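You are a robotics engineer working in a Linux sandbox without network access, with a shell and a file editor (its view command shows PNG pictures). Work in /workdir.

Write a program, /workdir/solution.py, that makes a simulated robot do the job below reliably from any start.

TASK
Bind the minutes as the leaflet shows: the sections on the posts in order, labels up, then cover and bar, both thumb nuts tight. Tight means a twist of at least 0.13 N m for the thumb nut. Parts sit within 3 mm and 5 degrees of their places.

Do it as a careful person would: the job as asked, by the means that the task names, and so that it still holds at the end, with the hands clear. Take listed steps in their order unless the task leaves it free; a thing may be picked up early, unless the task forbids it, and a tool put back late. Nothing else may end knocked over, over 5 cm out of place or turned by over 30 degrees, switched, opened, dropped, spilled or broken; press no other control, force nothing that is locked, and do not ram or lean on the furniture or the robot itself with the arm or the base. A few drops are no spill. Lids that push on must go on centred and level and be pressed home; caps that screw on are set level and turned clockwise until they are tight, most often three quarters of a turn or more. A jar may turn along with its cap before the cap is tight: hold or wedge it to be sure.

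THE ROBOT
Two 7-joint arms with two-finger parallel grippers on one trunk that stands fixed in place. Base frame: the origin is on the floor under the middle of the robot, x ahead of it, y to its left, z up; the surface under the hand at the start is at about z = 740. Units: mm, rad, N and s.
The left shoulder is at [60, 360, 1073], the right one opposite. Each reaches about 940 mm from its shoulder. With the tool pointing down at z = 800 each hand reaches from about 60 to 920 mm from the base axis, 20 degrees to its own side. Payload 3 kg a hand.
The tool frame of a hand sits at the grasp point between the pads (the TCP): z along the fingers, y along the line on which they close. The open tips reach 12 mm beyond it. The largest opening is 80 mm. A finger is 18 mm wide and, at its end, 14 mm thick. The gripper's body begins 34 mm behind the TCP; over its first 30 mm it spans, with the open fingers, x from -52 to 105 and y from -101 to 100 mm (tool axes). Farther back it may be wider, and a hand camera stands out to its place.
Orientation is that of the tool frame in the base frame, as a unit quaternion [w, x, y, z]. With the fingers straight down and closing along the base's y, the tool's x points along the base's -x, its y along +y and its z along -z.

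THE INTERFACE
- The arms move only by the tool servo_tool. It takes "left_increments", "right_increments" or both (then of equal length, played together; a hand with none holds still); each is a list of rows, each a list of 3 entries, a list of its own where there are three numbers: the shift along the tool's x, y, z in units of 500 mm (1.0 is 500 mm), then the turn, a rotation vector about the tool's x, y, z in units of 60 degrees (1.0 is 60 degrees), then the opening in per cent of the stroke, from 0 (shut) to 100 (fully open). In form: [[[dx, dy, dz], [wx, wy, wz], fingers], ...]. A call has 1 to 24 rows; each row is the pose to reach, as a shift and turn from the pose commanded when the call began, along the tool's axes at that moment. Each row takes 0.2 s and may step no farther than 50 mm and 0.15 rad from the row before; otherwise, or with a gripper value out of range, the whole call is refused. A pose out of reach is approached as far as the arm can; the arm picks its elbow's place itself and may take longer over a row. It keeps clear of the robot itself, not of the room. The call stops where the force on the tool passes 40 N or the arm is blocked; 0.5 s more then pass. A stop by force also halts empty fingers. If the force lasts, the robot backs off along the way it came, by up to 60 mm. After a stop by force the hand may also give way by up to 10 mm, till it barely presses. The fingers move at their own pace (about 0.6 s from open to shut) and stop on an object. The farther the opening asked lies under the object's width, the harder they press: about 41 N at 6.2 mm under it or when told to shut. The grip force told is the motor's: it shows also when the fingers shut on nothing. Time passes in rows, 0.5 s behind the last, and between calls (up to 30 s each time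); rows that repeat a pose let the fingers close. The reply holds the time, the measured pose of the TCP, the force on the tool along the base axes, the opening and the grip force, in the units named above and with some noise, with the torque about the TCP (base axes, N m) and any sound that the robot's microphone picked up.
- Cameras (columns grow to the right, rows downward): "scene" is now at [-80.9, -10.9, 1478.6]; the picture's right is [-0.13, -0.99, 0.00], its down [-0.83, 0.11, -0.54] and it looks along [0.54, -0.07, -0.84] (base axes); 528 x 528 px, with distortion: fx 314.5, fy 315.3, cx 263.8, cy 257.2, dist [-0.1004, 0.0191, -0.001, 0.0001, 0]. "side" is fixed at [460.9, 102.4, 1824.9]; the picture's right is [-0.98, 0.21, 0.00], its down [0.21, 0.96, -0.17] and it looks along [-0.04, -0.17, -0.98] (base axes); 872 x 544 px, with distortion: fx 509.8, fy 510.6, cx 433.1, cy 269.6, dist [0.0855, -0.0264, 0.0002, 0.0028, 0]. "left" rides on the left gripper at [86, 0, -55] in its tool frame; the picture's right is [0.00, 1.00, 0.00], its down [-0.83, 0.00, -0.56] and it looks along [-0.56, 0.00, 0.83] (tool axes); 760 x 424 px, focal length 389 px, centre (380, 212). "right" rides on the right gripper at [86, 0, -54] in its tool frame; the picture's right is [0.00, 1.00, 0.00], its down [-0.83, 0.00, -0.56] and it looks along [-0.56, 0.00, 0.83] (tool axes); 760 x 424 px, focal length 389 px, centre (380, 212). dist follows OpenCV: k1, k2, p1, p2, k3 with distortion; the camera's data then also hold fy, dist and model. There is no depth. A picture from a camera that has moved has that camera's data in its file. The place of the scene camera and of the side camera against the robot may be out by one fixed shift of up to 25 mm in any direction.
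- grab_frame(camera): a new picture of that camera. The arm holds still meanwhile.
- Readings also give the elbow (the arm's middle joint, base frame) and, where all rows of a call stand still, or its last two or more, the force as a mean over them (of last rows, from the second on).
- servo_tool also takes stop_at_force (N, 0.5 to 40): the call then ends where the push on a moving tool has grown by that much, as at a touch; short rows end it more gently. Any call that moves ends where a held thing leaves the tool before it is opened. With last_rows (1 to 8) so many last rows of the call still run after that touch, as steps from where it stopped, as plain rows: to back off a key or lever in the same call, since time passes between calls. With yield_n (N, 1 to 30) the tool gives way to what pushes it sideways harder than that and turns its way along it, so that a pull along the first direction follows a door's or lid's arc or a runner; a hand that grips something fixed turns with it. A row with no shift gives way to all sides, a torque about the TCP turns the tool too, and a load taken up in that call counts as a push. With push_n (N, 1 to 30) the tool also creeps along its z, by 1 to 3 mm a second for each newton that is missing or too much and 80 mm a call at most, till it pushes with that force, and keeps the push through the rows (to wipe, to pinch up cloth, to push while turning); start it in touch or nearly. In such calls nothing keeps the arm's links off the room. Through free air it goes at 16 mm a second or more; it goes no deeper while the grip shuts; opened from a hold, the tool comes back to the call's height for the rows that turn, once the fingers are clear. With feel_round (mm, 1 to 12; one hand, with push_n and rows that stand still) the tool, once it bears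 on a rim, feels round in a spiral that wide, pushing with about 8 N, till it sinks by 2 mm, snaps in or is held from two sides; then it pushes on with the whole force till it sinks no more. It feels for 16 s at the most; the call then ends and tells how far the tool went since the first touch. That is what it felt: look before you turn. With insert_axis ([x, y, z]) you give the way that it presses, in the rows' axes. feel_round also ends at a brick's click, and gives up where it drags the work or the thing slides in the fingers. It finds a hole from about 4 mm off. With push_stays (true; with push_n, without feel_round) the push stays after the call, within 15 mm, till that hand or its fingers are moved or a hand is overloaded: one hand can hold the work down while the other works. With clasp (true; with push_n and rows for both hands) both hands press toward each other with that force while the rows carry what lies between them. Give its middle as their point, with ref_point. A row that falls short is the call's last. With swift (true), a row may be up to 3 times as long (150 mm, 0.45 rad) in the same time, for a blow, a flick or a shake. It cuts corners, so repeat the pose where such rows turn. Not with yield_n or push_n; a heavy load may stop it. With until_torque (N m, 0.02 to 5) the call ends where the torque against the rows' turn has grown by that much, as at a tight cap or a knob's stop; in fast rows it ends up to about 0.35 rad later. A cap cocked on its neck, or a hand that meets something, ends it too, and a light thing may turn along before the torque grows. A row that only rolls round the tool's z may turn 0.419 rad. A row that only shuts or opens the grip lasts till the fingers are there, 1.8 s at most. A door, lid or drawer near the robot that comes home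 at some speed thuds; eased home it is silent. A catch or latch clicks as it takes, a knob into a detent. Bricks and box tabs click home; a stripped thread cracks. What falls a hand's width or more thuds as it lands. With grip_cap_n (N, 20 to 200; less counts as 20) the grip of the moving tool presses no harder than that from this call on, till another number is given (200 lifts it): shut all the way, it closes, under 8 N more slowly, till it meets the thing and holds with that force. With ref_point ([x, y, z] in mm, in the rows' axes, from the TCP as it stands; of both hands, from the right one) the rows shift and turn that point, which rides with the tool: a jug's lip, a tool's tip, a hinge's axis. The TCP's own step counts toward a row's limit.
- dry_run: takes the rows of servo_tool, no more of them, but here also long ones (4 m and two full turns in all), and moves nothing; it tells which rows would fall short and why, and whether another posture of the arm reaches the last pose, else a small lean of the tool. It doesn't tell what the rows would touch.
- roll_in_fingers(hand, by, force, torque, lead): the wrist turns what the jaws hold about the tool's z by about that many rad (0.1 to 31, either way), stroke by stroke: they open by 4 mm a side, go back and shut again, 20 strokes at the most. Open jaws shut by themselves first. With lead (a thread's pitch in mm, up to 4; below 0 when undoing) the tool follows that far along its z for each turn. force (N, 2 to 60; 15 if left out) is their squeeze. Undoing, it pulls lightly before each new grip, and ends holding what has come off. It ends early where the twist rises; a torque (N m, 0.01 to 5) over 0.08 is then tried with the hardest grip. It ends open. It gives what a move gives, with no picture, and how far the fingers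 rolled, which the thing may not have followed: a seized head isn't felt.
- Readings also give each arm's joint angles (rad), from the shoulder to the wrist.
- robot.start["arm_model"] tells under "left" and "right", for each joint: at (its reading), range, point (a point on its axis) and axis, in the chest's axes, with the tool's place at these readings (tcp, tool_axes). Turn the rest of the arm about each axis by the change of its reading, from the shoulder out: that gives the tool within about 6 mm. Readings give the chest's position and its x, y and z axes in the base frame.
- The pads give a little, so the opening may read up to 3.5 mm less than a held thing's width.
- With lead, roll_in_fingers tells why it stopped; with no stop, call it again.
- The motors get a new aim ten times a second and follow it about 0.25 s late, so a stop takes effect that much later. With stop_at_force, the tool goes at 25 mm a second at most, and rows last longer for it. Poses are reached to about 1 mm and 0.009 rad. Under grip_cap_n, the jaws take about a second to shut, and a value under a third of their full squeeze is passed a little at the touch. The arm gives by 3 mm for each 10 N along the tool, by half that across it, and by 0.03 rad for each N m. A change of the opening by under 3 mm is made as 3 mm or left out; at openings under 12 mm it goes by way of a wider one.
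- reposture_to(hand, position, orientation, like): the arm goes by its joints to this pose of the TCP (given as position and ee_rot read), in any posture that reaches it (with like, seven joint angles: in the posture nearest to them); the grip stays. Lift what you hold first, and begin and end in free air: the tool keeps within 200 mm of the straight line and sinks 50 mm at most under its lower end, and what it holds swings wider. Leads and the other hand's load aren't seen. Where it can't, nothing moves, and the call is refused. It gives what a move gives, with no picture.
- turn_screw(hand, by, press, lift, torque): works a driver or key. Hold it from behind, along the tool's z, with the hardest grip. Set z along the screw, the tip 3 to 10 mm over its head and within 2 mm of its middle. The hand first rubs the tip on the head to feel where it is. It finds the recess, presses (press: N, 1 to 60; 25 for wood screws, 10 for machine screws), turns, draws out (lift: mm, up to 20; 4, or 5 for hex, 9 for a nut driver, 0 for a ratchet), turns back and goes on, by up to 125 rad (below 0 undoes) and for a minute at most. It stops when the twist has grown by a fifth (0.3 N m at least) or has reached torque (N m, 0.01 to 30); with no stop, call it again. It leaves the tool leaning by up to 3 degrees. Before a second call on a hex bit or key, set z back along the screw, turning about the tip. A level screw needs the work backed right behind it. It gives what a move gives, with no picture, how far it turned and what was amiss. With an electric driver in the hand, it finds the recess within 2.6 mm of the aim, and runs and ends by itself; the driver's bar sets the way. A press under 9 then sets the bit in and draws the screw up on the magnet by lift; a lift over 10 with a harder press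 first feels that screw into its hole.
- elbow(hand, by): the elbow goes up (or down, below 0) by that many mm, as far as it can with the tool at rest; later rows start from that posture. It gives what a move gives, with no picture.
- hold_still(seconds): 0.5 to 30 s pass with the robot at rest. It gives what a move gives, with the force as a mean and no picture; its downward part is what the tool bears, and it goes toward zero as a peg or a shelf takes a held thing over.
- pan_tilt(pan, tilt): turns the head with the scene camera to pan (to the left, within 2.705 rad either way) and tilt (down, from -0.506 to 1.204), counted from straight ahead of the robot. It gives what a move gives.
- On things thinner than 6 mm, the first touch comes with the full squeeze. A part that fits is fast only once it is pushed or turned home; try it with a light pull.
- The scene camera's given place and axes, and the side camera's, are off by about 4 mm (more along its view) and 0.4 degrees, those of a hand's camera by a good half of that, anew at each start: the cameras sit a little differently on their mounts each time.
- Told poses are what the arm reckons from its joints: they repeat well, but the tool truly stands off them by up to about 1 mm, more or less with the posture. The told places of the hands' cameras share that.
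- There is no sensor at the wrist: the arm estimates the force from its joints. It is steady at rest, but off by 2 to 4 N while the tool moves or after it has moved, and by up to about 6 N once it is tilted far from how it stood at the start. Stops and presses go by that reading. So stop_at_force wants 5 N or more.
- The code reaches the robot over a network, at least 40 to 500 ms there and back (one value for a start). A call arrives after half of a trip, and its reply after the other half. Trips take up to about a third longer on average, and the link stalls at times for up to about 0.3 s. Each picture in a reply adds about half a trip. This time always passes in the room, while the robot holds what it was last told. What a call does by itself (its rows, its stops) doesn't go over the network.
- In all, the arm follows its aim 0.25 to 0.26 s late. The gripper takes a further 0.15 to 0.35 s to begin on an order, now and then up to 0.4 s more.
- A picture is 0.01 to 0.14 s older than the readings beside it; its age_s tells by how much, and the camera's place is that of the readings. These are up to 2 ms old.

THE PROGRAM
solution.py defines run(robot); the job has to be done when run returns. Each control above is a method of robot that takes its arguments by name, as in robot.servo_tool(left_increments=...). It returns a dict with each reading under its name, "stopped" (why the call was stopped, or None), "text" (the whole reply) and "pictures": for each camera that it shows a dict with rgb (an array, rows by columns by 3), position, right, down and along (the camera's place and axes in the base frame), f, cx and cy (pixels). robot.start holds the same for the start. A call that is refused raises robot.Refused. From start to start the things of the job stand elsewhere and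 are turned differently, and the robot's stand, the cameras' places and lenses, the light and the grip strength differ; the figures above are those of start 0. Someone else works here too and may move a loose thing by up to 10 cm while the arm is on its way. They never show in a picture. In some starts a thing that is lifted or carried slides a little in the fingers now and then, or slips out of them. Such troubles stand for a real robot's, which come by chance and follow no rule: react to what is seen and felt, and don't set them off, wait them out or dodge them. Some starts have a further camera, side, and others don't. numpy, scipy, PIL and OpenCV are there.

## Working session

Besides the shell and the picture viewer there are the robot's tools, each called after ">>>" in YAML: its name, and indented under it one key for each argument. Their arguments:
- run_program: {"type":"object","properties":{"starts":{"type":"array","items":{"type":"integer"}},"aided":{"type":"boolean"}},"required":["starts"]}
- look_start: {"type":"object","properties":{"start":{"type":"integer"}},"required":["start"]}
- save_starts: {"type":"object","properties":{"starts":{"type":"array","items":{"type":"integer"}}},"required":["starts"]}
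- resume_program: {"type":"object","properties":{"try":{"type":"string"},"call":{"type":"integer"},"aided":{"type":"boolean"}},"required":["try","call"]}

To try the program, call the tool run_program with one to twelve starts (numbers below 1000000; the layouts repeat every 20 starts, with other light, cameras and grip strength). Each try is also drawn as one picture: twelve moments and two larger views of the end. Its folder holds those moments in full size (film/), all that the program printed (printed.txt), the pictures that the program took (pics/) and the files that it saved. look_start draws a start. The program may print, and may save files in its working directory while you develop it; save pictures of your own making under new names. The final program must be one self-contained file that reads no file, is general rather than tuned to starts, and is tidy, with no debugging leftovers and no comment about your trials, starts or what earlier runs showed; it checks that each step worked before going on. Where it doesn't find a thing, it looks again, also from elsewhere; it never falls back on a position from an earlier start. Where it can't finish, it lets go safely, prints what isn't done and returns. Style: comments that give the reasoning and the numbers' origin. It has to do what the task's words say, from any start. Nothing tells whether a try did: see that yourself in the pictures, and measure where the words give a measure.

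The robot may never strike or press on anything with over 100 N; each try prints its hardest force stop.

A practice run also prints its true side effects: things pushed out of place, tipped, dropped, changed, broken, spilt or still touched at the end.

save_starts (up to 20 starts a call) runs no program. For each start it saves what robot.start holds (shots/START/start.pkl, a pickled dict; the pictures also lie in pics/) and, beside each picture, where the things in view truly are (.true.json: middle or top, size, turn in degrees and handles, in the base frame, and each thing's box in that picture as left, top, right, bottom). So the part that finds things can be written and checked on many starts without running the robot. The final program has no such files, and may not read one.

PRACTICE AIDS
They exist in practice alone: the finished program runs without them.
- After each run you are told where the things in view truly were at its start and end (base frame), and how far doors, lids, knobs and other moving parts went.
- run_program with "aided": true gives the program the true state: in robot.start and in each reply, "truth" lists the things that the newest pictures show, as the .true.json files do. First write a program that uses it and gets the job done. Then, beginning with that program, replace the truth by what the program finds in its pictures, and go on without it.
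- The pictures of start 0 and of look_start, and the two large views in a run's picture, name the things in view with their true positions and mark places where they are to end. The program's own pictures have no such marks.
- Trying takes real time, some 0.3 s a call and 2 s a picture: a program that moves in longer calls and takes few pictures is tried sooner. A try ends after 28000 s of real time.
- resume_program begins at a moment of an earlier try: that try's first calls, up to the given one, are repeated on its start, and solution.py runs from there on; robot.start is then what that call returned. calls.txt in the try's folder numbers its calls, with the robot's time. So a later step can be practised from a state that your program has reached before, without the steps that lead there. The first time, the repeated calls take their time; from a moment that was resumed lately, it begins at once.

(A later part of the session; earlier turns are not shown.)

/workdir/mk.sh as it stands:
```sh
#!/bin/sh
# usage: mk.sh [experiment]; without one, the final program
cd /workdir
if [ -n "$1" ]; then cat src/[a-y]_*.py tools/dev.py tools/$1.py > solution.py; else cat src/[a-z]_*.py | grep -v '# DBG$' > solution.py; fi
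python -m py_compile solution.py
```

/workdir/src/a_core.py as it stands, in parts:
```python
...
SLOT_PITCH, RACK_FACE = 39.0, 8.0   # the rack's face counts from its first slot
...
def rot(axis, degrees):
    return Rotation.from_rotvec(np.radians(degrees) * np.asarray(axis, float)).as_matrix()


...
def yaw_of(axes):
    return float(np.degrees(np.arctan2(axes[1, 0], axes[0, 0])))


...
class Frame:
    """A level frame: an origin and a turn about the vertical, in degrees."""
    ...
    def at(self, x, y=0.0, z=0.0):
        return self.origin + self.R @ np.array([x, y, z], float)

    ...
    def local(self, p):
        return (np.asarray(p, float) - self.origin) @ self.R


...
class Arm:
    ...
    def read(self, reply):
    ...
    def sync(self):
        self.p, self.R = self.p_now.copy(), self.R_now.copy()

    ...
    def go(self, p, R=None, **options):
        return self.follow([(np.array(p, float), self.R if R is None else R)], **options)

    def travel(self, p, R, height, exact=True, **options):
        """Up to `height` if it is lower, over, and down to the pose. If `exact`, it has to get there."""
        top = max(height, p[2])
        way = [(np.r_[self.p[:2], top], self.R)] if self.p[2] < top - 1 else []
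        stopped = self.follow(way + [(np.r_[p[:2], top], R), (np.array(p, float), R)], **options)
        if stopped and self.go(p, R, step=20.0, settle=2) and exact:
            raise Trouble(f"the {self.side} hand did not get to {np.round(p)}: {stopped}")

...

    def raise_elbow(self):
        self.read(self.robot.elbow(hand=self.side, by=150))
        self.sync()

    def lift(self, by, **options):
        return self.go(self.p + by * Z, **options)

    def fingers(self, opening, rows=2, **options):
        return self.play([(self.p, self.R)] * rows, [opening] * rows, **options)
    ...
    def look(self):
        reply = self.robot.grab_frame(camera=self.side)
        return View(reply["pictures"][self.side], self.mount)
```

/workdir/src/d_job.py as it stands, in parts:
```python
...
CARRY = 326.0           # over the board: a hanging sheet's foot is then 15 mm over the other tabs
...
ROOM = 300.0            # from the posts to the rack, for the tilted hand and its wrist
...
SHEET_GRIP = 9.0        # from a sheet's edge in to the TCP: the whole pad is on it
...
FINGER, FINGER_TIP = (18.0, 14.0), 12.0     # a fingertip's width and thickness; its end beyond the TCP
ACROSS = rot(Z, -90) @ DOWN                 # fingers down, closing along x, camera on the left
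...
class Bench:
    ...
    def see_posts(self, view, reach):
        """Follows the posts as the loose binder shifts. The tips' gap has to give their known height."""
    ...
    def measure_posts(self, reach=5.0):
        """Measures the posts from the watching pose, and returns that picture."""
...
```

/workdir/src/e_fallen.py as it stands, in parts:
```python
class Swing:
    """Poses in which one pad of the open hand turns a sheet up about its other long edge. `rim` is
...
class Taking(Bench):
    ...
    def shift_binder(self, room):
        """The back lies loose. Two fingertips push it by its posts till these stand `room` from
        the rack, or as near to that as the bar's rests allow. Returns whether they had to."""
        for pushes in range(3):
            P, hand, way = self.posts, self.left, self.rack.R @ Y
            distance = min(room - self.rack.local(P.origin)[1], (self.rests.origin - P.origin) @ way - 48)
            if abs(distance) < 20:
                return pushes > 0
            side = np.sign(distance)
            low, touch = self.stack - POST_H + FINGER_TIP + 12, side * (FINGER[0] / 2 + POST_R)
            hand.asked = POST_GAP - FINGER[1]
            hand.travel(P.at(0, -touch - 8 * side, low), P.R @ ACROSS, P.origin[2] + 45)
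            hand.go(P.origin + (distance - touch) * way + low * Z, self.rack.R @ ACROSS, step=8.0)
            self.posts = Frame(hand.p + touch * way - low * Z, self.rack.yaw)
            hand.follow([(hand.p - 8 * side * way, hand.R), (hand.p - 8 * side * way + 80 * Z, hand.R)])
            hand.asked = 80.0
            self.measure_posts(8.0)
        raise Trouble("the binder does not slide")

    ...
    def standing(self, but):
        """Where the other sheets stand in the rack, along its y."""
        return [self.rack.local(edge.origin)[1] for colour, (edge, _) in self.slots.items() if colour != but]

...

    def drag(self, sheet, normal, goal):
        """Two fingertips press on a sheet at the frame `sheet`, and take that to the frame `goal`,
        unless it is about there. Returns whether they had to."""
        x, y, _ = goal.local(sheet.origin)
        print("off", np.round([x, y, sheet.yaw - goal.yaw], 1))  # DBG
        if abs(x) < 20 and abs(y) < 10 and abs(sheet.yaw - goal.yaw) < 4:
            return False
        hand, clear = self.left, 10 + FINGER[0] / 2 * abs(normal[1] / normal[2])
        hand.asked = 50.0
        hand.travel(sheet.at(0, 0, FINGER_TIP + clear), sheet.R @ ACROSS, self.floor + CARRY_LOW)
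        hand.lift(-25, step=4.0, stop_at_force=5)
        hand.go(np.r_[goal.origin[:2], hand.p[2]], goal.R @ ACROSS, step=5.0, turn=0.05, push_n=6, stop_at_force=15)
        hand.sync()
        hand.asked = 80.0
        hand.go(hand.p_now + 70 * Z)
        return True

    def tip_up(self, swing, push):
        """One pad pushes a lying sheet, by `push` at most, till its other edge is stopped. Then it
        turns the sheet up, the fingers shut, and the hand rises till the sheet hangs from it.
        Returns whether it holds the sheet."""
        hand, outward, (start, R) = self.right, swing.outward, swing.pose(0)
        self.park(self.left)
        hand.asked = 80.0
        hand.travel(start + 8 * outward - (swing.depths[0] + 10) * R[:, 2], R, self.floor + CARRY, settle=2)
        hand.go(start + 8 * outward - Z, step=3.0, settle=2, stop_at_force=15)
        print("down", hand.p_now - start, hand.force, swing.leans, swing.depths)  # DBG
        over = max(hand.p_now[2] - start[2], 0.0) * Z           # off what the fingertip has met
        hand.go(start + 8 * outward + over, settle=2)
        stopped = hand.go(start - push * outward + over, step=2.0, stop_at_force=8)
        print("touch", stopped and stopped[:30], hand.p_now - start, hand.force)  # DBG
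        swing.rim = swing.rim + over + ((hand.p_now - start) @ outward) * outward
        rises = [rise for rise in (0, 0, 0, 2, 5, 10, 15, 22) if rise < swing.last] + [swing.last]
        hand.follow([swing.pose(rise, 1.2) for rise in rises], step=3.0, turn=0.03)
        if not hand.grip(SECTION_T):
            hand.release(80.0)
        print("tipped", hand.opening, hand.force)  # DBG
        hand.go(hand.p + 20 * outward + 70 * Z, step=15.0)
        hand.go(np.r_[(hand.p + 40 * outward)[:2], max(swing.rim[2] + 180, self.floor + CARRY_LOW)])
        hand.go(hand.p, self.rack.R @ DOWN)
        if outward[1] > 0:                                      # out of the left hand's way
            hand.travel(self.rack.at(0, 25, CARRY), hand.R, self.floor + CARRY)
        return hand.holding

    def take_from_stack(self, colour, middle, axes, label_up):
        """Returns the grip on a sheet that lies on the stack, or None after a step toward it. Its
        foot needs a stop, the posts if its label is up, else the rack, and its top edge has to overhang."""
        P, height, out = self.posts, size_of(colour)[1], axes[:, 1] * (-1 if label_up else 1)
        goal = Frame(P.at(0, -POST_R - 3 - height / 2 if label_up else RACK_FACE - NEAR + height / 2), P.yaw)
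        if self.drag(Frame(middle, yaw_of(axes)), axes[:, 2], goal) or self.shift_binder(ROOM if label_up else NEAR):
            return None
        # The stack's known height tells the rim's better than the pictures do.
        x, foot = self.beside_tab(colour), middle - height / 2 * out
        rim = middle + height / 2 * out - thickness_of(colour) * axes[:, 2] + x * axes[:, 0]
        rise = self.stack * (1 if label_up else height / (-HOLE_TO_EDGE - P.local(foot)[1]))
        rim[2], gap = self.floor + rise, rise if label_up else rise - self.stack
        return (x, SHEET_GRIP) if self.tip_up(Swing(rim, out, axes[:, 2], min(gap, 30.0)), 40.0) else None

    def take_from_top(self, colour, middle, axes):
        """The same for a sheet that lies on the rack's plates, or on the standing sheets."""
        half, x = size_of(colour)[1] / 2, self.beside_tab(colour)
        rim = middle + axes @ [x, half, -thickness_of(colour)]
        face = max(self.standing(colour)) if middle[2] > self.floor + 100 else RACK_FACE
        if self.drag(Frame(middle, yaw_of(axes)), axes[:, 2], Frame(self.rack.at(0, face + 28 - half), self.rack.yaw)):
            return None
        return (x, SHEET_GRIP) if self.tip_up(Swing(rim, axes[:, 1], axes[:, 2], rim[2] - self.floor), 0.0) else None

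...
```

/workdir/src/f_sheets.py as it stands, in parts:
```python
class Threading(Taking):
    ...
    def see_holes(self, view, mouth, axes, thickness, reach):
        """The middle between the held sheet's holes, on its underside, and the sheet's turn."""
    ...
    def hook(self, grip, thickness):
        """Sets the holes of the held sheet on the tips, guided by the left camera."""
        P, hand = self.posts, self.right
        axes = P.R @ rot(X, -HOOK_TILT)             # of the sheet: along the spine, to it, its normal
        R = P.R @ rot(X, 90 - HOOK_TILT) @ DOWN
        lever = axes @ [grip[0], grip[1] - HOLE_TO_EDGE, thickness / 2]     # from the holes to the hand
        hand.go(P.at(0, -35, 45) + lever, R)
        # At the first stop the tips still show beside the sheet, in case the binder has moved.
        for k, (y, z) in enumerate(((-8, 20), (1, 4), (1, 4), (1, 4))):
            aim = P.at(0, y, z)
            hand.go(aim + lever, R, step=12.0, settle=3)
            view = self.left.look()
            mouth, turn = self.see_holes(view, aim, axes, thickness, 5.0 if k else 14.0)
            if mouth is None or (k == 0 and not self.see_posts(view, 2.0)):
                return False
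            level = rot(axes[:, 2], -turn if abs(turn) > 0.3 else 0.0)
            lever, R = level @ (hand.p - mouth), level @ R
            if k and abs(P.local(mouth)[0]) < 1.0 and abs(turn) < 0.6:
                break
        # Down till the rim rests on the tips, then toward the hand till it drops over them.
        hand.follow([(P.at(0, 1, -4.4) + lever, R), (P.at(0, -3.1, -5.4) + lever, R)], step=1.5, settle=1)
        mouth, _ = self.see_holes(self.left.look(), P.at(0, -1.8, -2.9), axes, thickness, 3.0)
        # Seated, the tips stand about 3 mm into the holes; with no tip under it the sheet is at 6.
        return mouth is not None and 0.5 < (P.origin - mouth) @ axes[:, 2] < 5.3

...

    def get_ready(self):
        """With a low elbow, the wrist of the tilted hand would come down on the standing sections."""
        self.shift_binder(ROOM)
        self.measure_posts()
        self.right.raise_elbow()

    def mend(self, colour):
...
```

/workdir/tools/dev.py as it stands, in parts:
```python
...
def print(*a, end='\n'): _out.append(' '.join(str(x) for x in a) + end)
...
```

```bash
cd /workdir && python - <<'E'
p='src/f_sheets.py'; s=open(p).read()
a=s.index("        hand.go(P.at(0, -35, 45) + lever, R)"); b=s.index("        # Down till the rim rests")
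s=s[:a]+'''        hand.go(P.at(0, -45, 65) + lever, R)
        hand.raise_elbow()
        # At the first stop the tips still show beside the sheet, in case the binder has moved.
        stops = [(-8, 20), (1, 4)]
        for k in range(5):
            aim = P.at(0, *stops[0])
            hand.go(aim + lever, R, step=15.0, settle=3)
            view = self.left.look()
            mouth, turn = self.see_holes(view, aim, axes, thickness, 5.0 if k else 14.0)
            if mouth is None:
                return False
            level = rot(axes[:, 2], -turn if abs(turn) > 0.3 else 0.0)
            lever, R = level @ (hand.p - mouth), level @ R
            if len(stops) == 1 and abs(P.local(mouth)[0]) < 1.0 and abs(turn) < 0.6:
                break
            if len(stops) == 2 and self.see_posts(view, 2.0):
                P, stops = self.posts, stops[1:]
            elif len(stops) == 2 and k:
                return False
'''+s[b:]
s=s.replace('''    def get_ready(self):
        """With a low elbow, the wrist of the tilted hand would come down on the standing sections."""
        self.shift_binder(ROOM)
        self.measure_posts()
        self.right.raise_elbow()
''','''    def get_ready(self):
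        self.shift_binder(ROOM)
        self.measure_posts()
''')
open(p,'w').write(s)

p='src/a_core.py'; s=open(p).read()
s=s.replace('''    def raise_elbow(self):
        self.read(self.robot.elbow(hand=self.side, by=150))
        self.sync()
''','''    def raise_elbow(self):
        """Under a low elbow, the wrist of a tilted hand hangs low enough to meet the standing sheets."""
        self.read(self.robot.elbow(hand=self.side, by=200))
        self.sync()
        if self.holding and self.opening < 1.0:
            self.holding = False
            raise Dropped
''')
open(p,'w').write(s)

p='src/e_fallen.py'; s=open(p).read()
s=s.replace('''        hand.travel(start + 8 * outward - (swing.depths[0] + 10) * R[:, 2], R, self.floor + CARRY, settle=2)
''','''        hand.travel(np.r_[start[:2], start[2] + 130], R, self.floor + CARRY)
        hand.raise_elbow()
        hand.travel(start + 8 * outward - (swing.depths[0] + 10) * R[:, 2], R, hand.p[2], settle=2)
''')
s=s.replace('''        stopped = hand.go(start - push * outward + over, step=2.0, stop_at_force=8)
        print("touch", stopped and stopped[:30], hand.p_now - start, hand.force)  # DBG
''','''        for _ in range(3):                                      # a stop short of the rim is no touch
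            stopped = hand.go(start - push * outward + over, step=2.0, stop_at_force=8)
            print("touch", stopped and stopped[:30], hand.p_now - start, hand.force)  # DBG
            if not stopped or (hand.p_now - start) @ outward < 2:
                break
''')
s=s.replace("stopped = hand.go(start - push","stopped = hand.go(start - push")
s=s.replace('''    def drag(self, sheet, normal, goal):
        """Two fingertips press on a sheet at the frame `sheet`, and take that to the frame `goal`,
        unless it is about there. Returns whether they had to."""
''','''    def drag(self, middle, axes, goal, aside=0.0):
        """Two fingertips press on a sheet, `aside` from its middle, and take that middle to the frame
        `goal`, unless it is about there. Returns whether they had to."""
        sheet, normal = Frame(middle, yaw_of(axes)), axes[:, 2]
''')
s=s.replace('''hand.travel(sheet.at(0, 0, FINGER_TIP + clear), sheet.R @ ACROSS''','''hand.travel(sheet.at(aside, 0, FINGER_TIP + clear), sheet.R @ ACROSS''')
s=s.replace('''10 + FINGER[0] / 2 * abs(normal[1] / normal[2])''','''10 + 60 * abs(normal[0]) + FINGER[0] / 2 * abs(normal[1] / normal[2])''')
s=s.replace('''hand.lift(-25, step=4.0, stop_at_force=5)''','''hand.lift(-15 - clear, step=4.0, stop_at_force=5)''')
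s=s.replace('''hand.go(np.r_[goal.origin[:2], hand.p[2]]''','''hand.go(np.r_[goal.at(aside)[:2], hand.p[2]]''')
s=s.replace("self.drag(Frame(middle, yaw_of(axes)), axes[:, 2], goal)","self.drag(middle, axes, goal)")
s=s.replace('''        face = max(self.standing(colour)) if middle[2] > self.floor + 100 else RACK_FACE
        if self.drag(Frame(middle, yaw_of(axes)), axes[:, 2], Frame(self.rack.at(0, face + 28 - half), self.rack.yaw)):
            return None
''','''        face, aside = RACK_FACE, 0.0
        if middle[2] > self.floor + 100:            # pressed over the tabs under it, it passes the next one
            under = [tab for edge, tab in self.slots.values() if tab is not None and abs((edge.origin - middle) @ axes[:, 1]) < half]
            face, aside = max(self.standing(colour)), np.median(under or [0.0])
        if self.drag(middle, axes, Frame(self.rack.at(0, face + 28 - half), self.rack.yaw), aside):
            return None
''')
open(p,'w').write(s)
E
./mk.sh x10 && echo BUILT
```

```text
BUILT
```

>>> resume_program:
  try: "044_start115"
  call: 127
  aided: true

```text
start 115: the program ran to its end; ended at 366 s after 70 calls; force stops 0; side effects: none; picture: runs/058_start115/film.png
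truly, at the start (base frame, mm): orange section middle [608.0, -168.0, 829.0], turned 44.0 degrees; purple section middle [608.0, -285.0, 829.0], turned 43.0 degrees; blue section middle [608.0, -90.0, 829.0], turned 42.0 degrees; green section middle [608.0, -207.0, 829.0], turned 42.0 degrees; yellow section middle [608.0, -129.0, 829.0], turned 41.0 degrees; red section middle [608.0, -246.0, 829.0], turned 40.0 degrees; binder cover middle [608.0, -324.0, 825.0], turned -55.0 degrees; clamp bar middle [618.0, 260.0, 763.0], turned -90.0 degrees; thumb nut middle [605.0, 342.0, 756.0], turned 69.0 degrees; thumb nut middle [525.0, 402.0, 756.0], turned 100.0 degrees; binder leaflet middle [906.0, 130.0, 873.0], turned -89.0 degrees; binder back middle [623.0, 70.0, 774.0], turned -90.0 degrees; binding board middle [588.0, 50.0, 764.0], turned -90.0 degrees; white lead middle [694.0, -540.0, 743.0]; white plug middle [785.0, -504.0, 747.0], turned -90.0 degrees
truly, at the end (base frame, mm): orange section middle [624.0, 143.0, 755.0], turned -91.0 degrees; purple section middle [624.0, 143.0, 760.0], turned -91.0 degrees; blue section middle [608.0, -91.0, 829.0], turned 54.0 degrees; green section middle [608.0, -208.0, 829.0], turned 53.0 degrees; yellow section middle [608.0, -130.0, 829.0], turned 52.0 degrees; red section middle [608.0, -246.0, 829.0], turned 52.0 degrees; binder cover middle [608.0, -324.0, 825.0], turned -35.0 degrees; clamp bar middle [618.0, 260.0, 763.0], turned -90.0 degrees; thumb nut middle [605.0, 342.0, 756.0], turned 69.0 degrees; thumb nut middle [525.0, 402.0, 756.0], turned 100.0 degrees; binder back middle [623.0, 149.0, 774.0], turned -91.0 degrees; binding board middle [588.0, 50.0, 764.0], turned -90.0 degrees; binder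 leaflet middle [906.0, 130.0, 873.0], turned -89.0 degrees


sheet 2 [ -3.43 -81.85 164.41] [ 1.   -0.04  0.09] [-0.09  0.04  1.  ] 0.84
label up False
off [ -3.4 -34.9  -2.4]
sheet 2 [  2.45 -64.8  166.86] [ 0.99  0.13 -0.01] [0.01 0.   1.  ] 0.86
label up False
off [  2.4 -17.8   7.8]
sheet 2 [ -0.15 -51.44 166.09] [1.   0.04 0.  ] [-0.  0.  1.] 0.88
label up False
off [-0.2 -4.4  2.6]
touch None [-0.51  0.06  0.15] [ 0.   3.1 -2.2]
tipped 4.7 [-1.4  3.1 -1.7]
BOUND purple 70
```

>>> resume_program:
  try: "044_start119"
  call: 53
  aided: true

```text
start 119: the program ran to its end; ended at 387 s after 149 calls; force stops 0; side effects: none; picture: runs/059_start119/film.png
truly, at the start (base frame, mm): orange section middle [608.0, -218.0, 829.0], turned 40.0 degrees; purple section middle [608.0, -335.0, 829.0], turned 39.0 degrees; blue section middle [608.0, -140.0, 829.0], turned 38.0 degrees; green section middle [608.0, -257.0, 829.0], turned 38.0 degrees; yellow section middle [608.0, -179.0, 829.0], turned 37.0 degrees; red section middle [608.0, -296.0, 829.0], turned 36.0 degrees; binder cover middle [608.0, -374.0, 825.0], turned -54.0 degrees; clamp bar middle [618.0, 210.0, 763.0], turned -90.0 degrees; thumb nut middle [619.0, 128.0, 756.0], turned -55.0 degrees; thumb nut middle [564.0, 266.0, 756.0], turned 57.0 degrees; binder back middle [623.0, 20.0, 774.0], turned -90.0 degrees; binding board middle [588.0, 0.0, 764.0], turned -90.0 degrees; white lead middle [694.0, -590.0, 743.0]; white plug middle [785.0, -554.0, 747.0], turned -90.0 degrees; white plug middle [785.0, -626.0, 747.0], turned -90.0 degrees
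truly, at the end (base frame, mm): orange section middle [620.0, 9.0, 755.0], turned 83.0 degrees; purple section middle [608.0, -335.0, 829.0], turned 46.0 degrees; blue section middle [608.0, -140.0, 829.0], turned 46.0 degrees; green section middle [608.0, -257.0, 829.0], turned 45.0 degrees; yellow section middle [608.0, -179.0, 829.0], turned 44.0 degrees; red section middle [608.0, -296.0, 829.0], turned 44.0 degrees; binder cover middle [608.0, -374.0, 825.0], turned -48.0 degrees; clamp bar middle [618.0, 210.0, 763.0], turned -90.0 degrees; thumb nut middle [618.0, 310.0, 756.0], turned -48.0 degrees; thumb nut middle [564.0, 266.0, 756.0], turned 57.0 degrees; binding board middle [588.0, 0.0, 764.0], turned -90.0 degrees; binder back middle [623.0, 96.0, 774.0], turned -91.0 degrees; binder leaflet middle [910.0, -6.0, 873.0], turned -82.0 degrees


sheet 3 [18.47 42.98 72.  ] [ 1.    0.   -0.06] [0.03 0.87 0.49] 0.94
label up False
sheet 3 [17.01 15.12 80.94] [ 1.   -0.03 -0.05] [0.03 0.99 0.1 ] 0.97
label up False
HOOK FAILED
HOOK FAILED
HOOK FAILED
sheet 3 [-11.76 222.07   8.29] [ 1.   -0.01  0.  ] [-0.    0.01  1.  ] 0.95
label up False
off [-20.8  72.7   0.5]
sheet 3 [  5.33 146.83   8.57] [ 0.99 -0.13  0.01] [-0.01 -0.05  1.  ] 0.91
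label up False
off [-3.3 -2.3 -6.3]
sheet 3 [  6.59 146.78   8.36] [ 0.99 -0.13  0.  ] [-0.01 -0.05  1.  ] 0.9
label up False
off [-2.2 -2.3 -6.3]
sheet 3 [  6.46 146.48   8.28] [ 0.99 -0.13  0.01] [-0.01 -0.05  1.  ] 0.91
label up False
off [-2.7 -2.5 -5.9]
sheet 3 [  6.73 146.33   8.68] [ 0.99 -0.12  0.  ] [-0.01 -0.05  1.  ] 0.9
label up False
off [-2.4 -2.8 -5.8]
FAILED at call 149 Traceback (most recent call last):
  File "solution.py", line 1575, in run
  File "solution.py", line 1232, in bind
    raise Trouble(f"the {colour} sheet did not go on the posts")
<run_path>.Trouble: the orange sheet did not go on the posts
```

```bash
cd /workdir && python - <<'E'
p='src/e_fallen.py'; s=open(p).read()
s=s.replace("abs(sheet.yaw - goal.yaw) < 4:","abs(sheet.yaw - goal.yaw) < 12:")
s=s.replace('''        hand.asked = 50.0
''','''        hand.asked = 80.0
''')
s=s.replace('''        hand.sync()
        hand.asked = 80.0
        hand.go(hand.p_now + 70 * Z)''','''        hand.sync()
        hand.lift(70)''')
s=s.replace('''        return (x, SHEET_GRIP) if self.tip_up(Swing(rim, out, axes[:, 2], min(gap, 30.0)), 40.0) else None
''','''        square = rot(Z, P.yaw - yaw_of(axes))       # as the push against the stop will turn it
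        swing = Swing(rim, square @ out, square @ axes[:, 2], min(gap, 30.0))
        return (x, SHEET_GRIP) if self.tip_up(swing, 40.0) else None
''')
open(p,'w').write(s)
E
./mk.sh x10 && echo BUILT
```

```text
BUILT
```

>>> resume_program:
  try: "044_start119"
  call: 53
  aided: true

```text
start 119: the program ran to its end; ended at 445 s after 170 calls; force stops 0; side effects: none; picture: runs/060_start119/film.png
truly, at the start (base frame, mm): orange section middle [608.0, -218.0, 829.0], turned 40.0 degrees; purple section middle [608.0, -335.0, 829.0], turned 39.0 degrees; blue section middle [608.0, -140.0, 829.0], turned 38.0 degrees; green section middle [608.0, -257.0, 829.0], turned 38.0 degrees; yellow section middle [608.0, -179.0, 829.0], turned 37.0 degrees; red section middle [608.0, -296.0, 829.0], turned 36.0 degrees; binder cover middle [608.0, -374.0, 825.0], turned -54.0 degrees; clamp bar middle [618.0, 210.0, 763.0], turned -90.0 degrees; thumb nut middle [619.0, 128.0, 756.0], turned -55.0 degrees; thumb nut middle [564.0, 266.0, 756.0], turned 57.0 degrees; binder back middle [623.0, 20.0, 774.0], turned -90.0 degrees; binding board middle [588.0, 0.0, 764.0], turned -90.0 degrees; white lead middle [694.0, -590.0, 743.0]; white plug middle [785.0, -554.0, 747.0], turned -90.0 degrees; white plug middle [785.0, -626.0, 747.0], turned -90.0 degrees
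truly, at the end (base frame, mm): orange section middle [623.0, 91.0, 755.0], turned -91.0 degrees; purple section middle [608.0, -335.0, 829.0], turned 47.0 degrees; blue section middle [608.0, -140.0, 829.0], turned 47.0 degrees; green section middle [608.0, -257.0, 829.0], turned 46.0 degrees; yellow section middle [608.0, -179.0, 829.0], turned 45.0 degrees; red section middle [608.0, -296.0, 829.0], turned 44.0 degrees; binder cover middle [608.0, -374.0, 825.0], turned -45.0 degrees; clamp bar middle [618.0, 210.0, 763.0], turned -90.0 degrees; thumb nut middle [618.0, 310.0, 756.0], turned -48.0 degrees; thumb nut middle [564.0, 266.0, 756.0], turned 57.0 degrees; binder back middle [623.0, 97.0, 774.0], turned -91.0 degrees; binding board middle [588.0, 0.0, 764.0], turned -90.0 degrees; binder leaflet middle [910.0, -6.0, 873.0], turned -82.0 degrees


sheet 3 [18.49 43.03 72.04] [ 1.    0.   -0.06] [0.03 0.87 0.49] 0.94
label up False
sheet 3 [16.95 15.18 81.48] [ 1.   -0.02 -0.05] [0.02 0.99 0.1 ] 0.97
label up False
DROPPED
sheet 3 [10.51 13.69 79.55] [ 1.   -0.   -0.07] [0.01 1.   0.05] 0.96
label up False
HOOK FAILED
HOOK FAILED
HOOK FAILED
sheet 3 [ -5.6  223.36   8.19] [ 1.   -0.05  0.01] [-0.    0.02  1.  ] 0.95
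label up False
off [-15.8  74.9  -1.9]
sheet 3 [  7.67 147.32   8.13] [ 1.   -0.02  0.01] [-0.01 -0.06  1.  ] 0.9
label up False
off [-2.8 -0.8 -0.2]
sheet 3 [ 6.29 85.35  8.95] [ 1.   -0.02  0.01] [-0.01 -0.04  1.  ] 0.9
label up False
off [-2.5  1.6  0. ]
touch  9 : [-1.01 -2.83  0.74] [-0.4  4.1  0.6]
tipped 4.9 [-1.   2.8  1.3]
BOUND orange 170
```

```bash
cd /workdir && ls && cat mk.sh && wc -l src/* tools/* && cat src/a_core.py
```

```text
__pycache__
mk.sh
pics
runs
shots
solution.py
src
src_bak_a
start0
tmp
tools
#!/bin/sh
# usage: mk.sh [experiment]; without one, the final program
cd /workdir
if [ -n "$1" ]; then cat src/[a-y]_*.py tools/dev.py tools/$1.py > solution.py; else cat src/[a-z]_*.py | grep -v '# DBG$' > solution.py; fi
python -m py_compile solution.py
   240 src/a_core.py
    52 src/b_see.py
   287 src/c_find.py
   274 src/d_job.py
   227 src/e_fallen.py
   164 src/f_sheets.py
   272 src/g_nuts.py
    16 src/z_run.py
    25 tools/al.py
    14 tools/crop.py
    50 tools/dev.py
    16 tools/e1.py
    20 tools/e2.py
    19 tools/e3.py
    20 tools/e4.py
    28 tools/e5.py
    17 tools/eh.py
     7 tools/lg.py
    51 tools/lib0.py
    13 tools/mont.py
    17 tools/pk.py
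    12 tools/summ.py
    13 tools/t1.py
    13 tools/t10.py
     4 tools/t11.py
     6 tools/t12.py
     9 tools/t13.py
    16 tools/t14.py
    22 tools/t15.py
    22 tools/t16.py
    24 tools/t17.py
    19 tools/t18.py
     6 tools/t19.py
    11 tools/t2.py
    59 tools/t20.py
    15 tools/t21.py
    10 tools/t22.py
    29 tools/t3.py
     7 tools/t4.py
    23 tools/t5.py
    17 tools/t6.py
    20 tools/t7.py
    13 tools/t8.py
    13 tools/t9.py
    34 tools/t_tab.py
     5 tools/x1.py
    13 tools/x10.py
     6 tools/x11.py
    27 tools/x2.py
    20 tools/x3.py
    21 tools/x4.py
     5 tools/x5.py
    14 tools/x6.py
    47 tools/x7.py
    10 tools/x8.py
    32 tools/x9.py
  2446 total
import cv2
import numpy as np
from scipy import ndimage
from scipy.optimize import least_squares, linear_sum_assignment
from scipy.spatial.transform import Rotation

X, Y, Z = np.eye(3)
DOWN = np.diag([-1.0, 1.0, -1.0])   # fingers down, closing along y, camera toward the robot

# Sizes of the kit in mm, as measured from pictures. Heights count from the board's top.
BOARD_T = 9.0
BOARD_Z = 740.0 + BOARD_T           # on the table; refined from the post tips
PLATE = (216.0, 152.0)              # back and cover: along the spine, across it
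PLATE_T, SECTION_T = 3.0, 5.0
SECTION_LENGTH, SECTION_HEIGHT = 210.0, 150.0
HOLE_TO_EDGE = 138.0                # from the line of the holes to the far edge, in all sheets
POST_TO_SPINE, POST_GAP, POST_H = 14.0, 80.0, 50.0
POST_R, POST_TOP_R, POST_CHAMFER = 2.5, 1.6, 1.4
HOLE_R = 2.8
BAR, BAR_T, BAR_TOP = (180.0, 20.0), 4.0, 16.0
NUT_R, NUT_H, NUT_HOLE_R = 12.0, 14.0, 2.5
TAB_WIDTH, TAB_HEIGHT = 35.0, 11.0
SLOT_PITCH, RACK_FACE = 39.0, 8.0   # the rack's face counts from its first slot
LEAFLET_NORMAL = np.array([-0.82, 0.0, 0.57])   # it leans back by 35 degrees
SECTIONS = 6
PAIR = np.array([[-POST_GAP / 2, 0, 0], [POST_GAP / 2, 0, 0]])   # two posts or holes, from their middle


class Trouble(Exception):
    """A step failed in a way that the program cannot mend."""


class Dropped(Exception):
    """What a hand held has slipped out of it."""


# ---------------------------------------------------------------- geometry

def rot(axis, degrees):
    return Rotation.from_rotvec(np.radians(degrees) * np.asarray(axis, float)).as_matrix()


def unit(v):
    return np.asarray(v, float) / np.linalg.norm(v)


def yaw_of(axes):
    return float(np.degrees(np.arctan2(axes[1, 0], axes[0, 0])))


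def angle_between(R0, R1):
    return float(np.linalg.norm(Rotation.from_matrix(R0.T @ R1).as_rotvec()))


class Frame:
    """A level frame: an origin and a turn about the vertical, in degrees."""

    def __init__(self, origin, yaw=0.0):
        self.origin, self.yaw = np.array(origin, float), float(yaw)
        self.R = rot(Z, yaw)

    def at(self, x, y=0.0, z=0.0):
        return self.origin + self.R @ np.array([x, y, z], float)

    def points(self, local):
        return self.origin + np.asarray(local, float) @ self.R.T

    def local(self, p):
        return (np.asarray(p, float) - self.origin) @ self.R


# ---------------------------------------------------------------- pictures

def tint(rgb):
    """Log of red and of blue over green: a colour apart from its brightness."""
    rgb = np.log(np.asarray(rgb, np.float32) + 4.0)
    return rgb[..., ::2] - rgb[..., 1:2]


class View:
    """One picture with its camera. `mount` corrects the told place (3 mm, 3 rad, camera axes)."""

    def __init__(self, picture, mount=np.zeros(6)):
        self.picture = picture
        self.rgb = np.asarray(picture["rgb"], np.float32)
        self.smooth = cv2.GaussianBlur(self.rgb, (0, 0), 0.6)
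        self.red, self.blue = np.moveaxis(tint(self.smooth), -1, 0)
        self.light = self.smooth.mean(-1)
        self.f = np.array([picture["f"], picture.get("fy", picture["f"])], float)
        self.c = np.array([picture["cx"], picture["cy"]], float) - 0.5   # pixel centres
        self.told_axes = np.array([picture[k] for k in ("right", "down", "along")], float).T
        self.told_position = np.array(picture["position"], float)
        self.set_mount(mount)

    def set_mount(self, mount):
        self.position = self.told_position + self.told_axes @ mount[:3]
        self.axes = self.told_axes @ Rotation.from_rotvec(mount[3:]).as_matrix()

    def project(self, points):
        q = (np.asarray(points, float) - self.position) @ self.axes
        return q[..., :2] / np.maximum(q[..., 2:], 1e-3) * self.f + self.c

    def ray(self, pixels):
        q = (np.asarray(pixels, float) - self.c) / self.f
        return np.concatenate([q, np.ones(q.shape[:-1] + (1,))], -1) @ self.axes.T

    def on_plane(self, pixels, point, normal=Z):
        d = self.ray(pixels)
        return self.position + d * ((point - self.position) @ normal / (d @ normal))[..., None]

    def sample(self, points, image=None):
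        """Colours at 3D points (an array of rows by columns); NaN outside the picture."""
        uv = self.project(points).astype(np.float32)
        return cv2.remap(self.rgb if image is None else image, uv[..., 0], uv[..., 1],
                         cv2.INTER_LINEAR, borderValue=(np.nan,) * 4)


# ---------------------------------------------------------------- arms

CAMERA_AT = np.array([86.0, 0.0, -55.0])                    # in the tool frame
CAMERA_AXES = rot(Y, -34.2) @ rot(Z, 90)                    # right, down, along in the tool frame


def camera_pose(eye, target, right):
    """The tool pose that puts the hand camera at `eye`, looking at `target`."""
    along = unit(np.asarray(target, float) - eye)
    right = unit(right - along * (right @ along))
    R = np.array([right, np.cross(along, right), along]).T @ CAMERA_AXES.T
    return eye - R @ CAMERA_AT, R


class Arm:
    """One arm. Rows count from the commanded pose, so that pose is tracked beside the measured one."""

    def __init__(self, robot, side):
        self.robot, self.side = robot, side
        self.mount, self.holding = np.zeros(6), False
        self.read(robot.start)
        self.sync()
        self.asked = self.opening

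    def read(self, reply):
        w, x, y, z = reply[self.side + "_ee_rot"]
        self.R_now = Rotation.from_quat([x, y, z, w]).as_matrix()
        self.p_now = np.array(reply[self.side + "_position"], float)
        self.force = np.array(reply[self.side + "_force"], float)
        self.opening = float(reply[self.side + "_opening"])
        self.reply = reply
        return reply

    def sync(self):
        self.p, self.R = self.p_now.copy(), self.R_now.copy()

    def rows(self, poses, openings):
        return [[(self.R.T @ (p - self.p) / 500).tolist(),
                 (Rotation.from_matrix(self.R.T @ R).as_rotvec() / (np.pi / 3)).tolist(),
                 float(np.clip(opening / 0.8, 0, 100))] for (p, R), opening in zip(poses, openings)]

    def play(self, poses, openings=None, **options):
        """Runs poses as rows; returns why it stopped, or None."""
        openings = [self.asked] * len(poses) if openings is None else list(openings)
        for i in range(0, len(poses), 24):
            part = poses[i:i + 24]
            rows = self.rows(part, openings[i:i + 24])
            self.read(self.robot.servo_tool(**{self.side + "_increments": rows}, **options))
            self.p, self.R = np.array(part[-1][0], float), part[-1][1]
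            self.asked = float(openings[i:i + 24][-1])
            if self.holding and (self.opening < 1.0 or "left the tool" in (self.reply["stopped"] or "")):
                self.holding = False
                self.sync()
                raise Dropped
            # The arm gives by 3 mm for 10 N; what is beyond that, it could not reach.
            short = (np.linalg.norm(self.p_now - self.p) > 3 + 0.3 * np.linalg.norm(self.force)
                     or angle_between(self.R_now, self.R) > 0.08)
            if self.reply["stopped"] or short:
                self.sync()
                return self.reply["stopped"] or "fell short"
        return None

    def steps(self, way, step, turn):
        poses, (p0, R0) = [], (self.p, self.R)
        for p, R in way:
            w = Rotation.from_matrix(R0.T @ R).as_rotvec()
            n = max(1, int(np.ceil(max(np.linalg.norm(p - p0) / step, np.linalg.norm(w) / turn))))
            poses += [(p0 + (p - p0) * k / n, R0 @ Rotation.from_rotvec(w * k / n).as_matrix())
                      for k in range(1, n + 1)]
            p0, R0 = p, R
        return poses

    def follow(self, way, step=40.0, turn=0.13, settle=0, **options):
        """Straight lines through (position, orientation) pairs; `settle` repeats the last row."""
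        poses = self.steps(way, step, turn)
        return self.play(poses + poses[-1:] * settle, **options)

    def go(self, p, R=None, **options):
        return self.follow([(np.array(p, float), self.R if R is None else R)], **options)

    def travel(self, p, R, height, exact=True, **options):
        """Up to `height` if it is lower, over, and down to the pose. If `exact`, it has to get there."""
        top = max(height, p[2])
        way = [(np.r_[self.p[:2], top], self.R)] if self.p[2] < top - 1 else []
        stopped = self.follow(way + [(np.r_[p[:2], top], R), (np.array(p, float), R)], **options)
        if stopped and self.go(p, R, step=20.0, settle=2) and exact:
            raise Trouble(f"the {self.side} hand did not get to {np.round(p)}: {stopped}")

    def reaches(self, p, R):
        reply = self.robot.dry_run(**{self.side + "_increments": self.rows([(p, R)], [self.asked])})
        return "short" not in reply["text"]

    def raise_elbow(self):
        """Under a low elbow, the wrist of a tilted hand hangs low enough to meet the standing sheets."""
        self.read(self.robot.elbow(hand=self.side, by=200))
        self.sync()
        if self.holding and self.opening < 1.0:
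            self.holding = False
            raise Dropped

    def lift(self, by, **options):
        return self.go(self.p + by * Z, **options)

    def fingers(self, opening, rows=2, **options):
        return self.play([(self.p, self.R)] * rows, [opening] * rows, **options)

    def grip(self, width):
        """Shuts the fingers. They hold the thing if they stop near its width; the pads give a little."""
        self.fingers(0.0, rows=4)
        self.holding = max(width - 4.0, 1.0) < self.opening < width + 2.0
        return self.holding

    def release(self, opening):
        self.holding = False
        self.fingers(opening, rows=3)

    def open_slowly(self):
        self.holding = False
        self.play([(self.p, self.R)] * 8, np.linspace(8, 80, 8))

    def look(self):
        reply = self.robot.grab_frame(camera=self.side)
        return View(reply["pictures"][self.side], self.mount)
```

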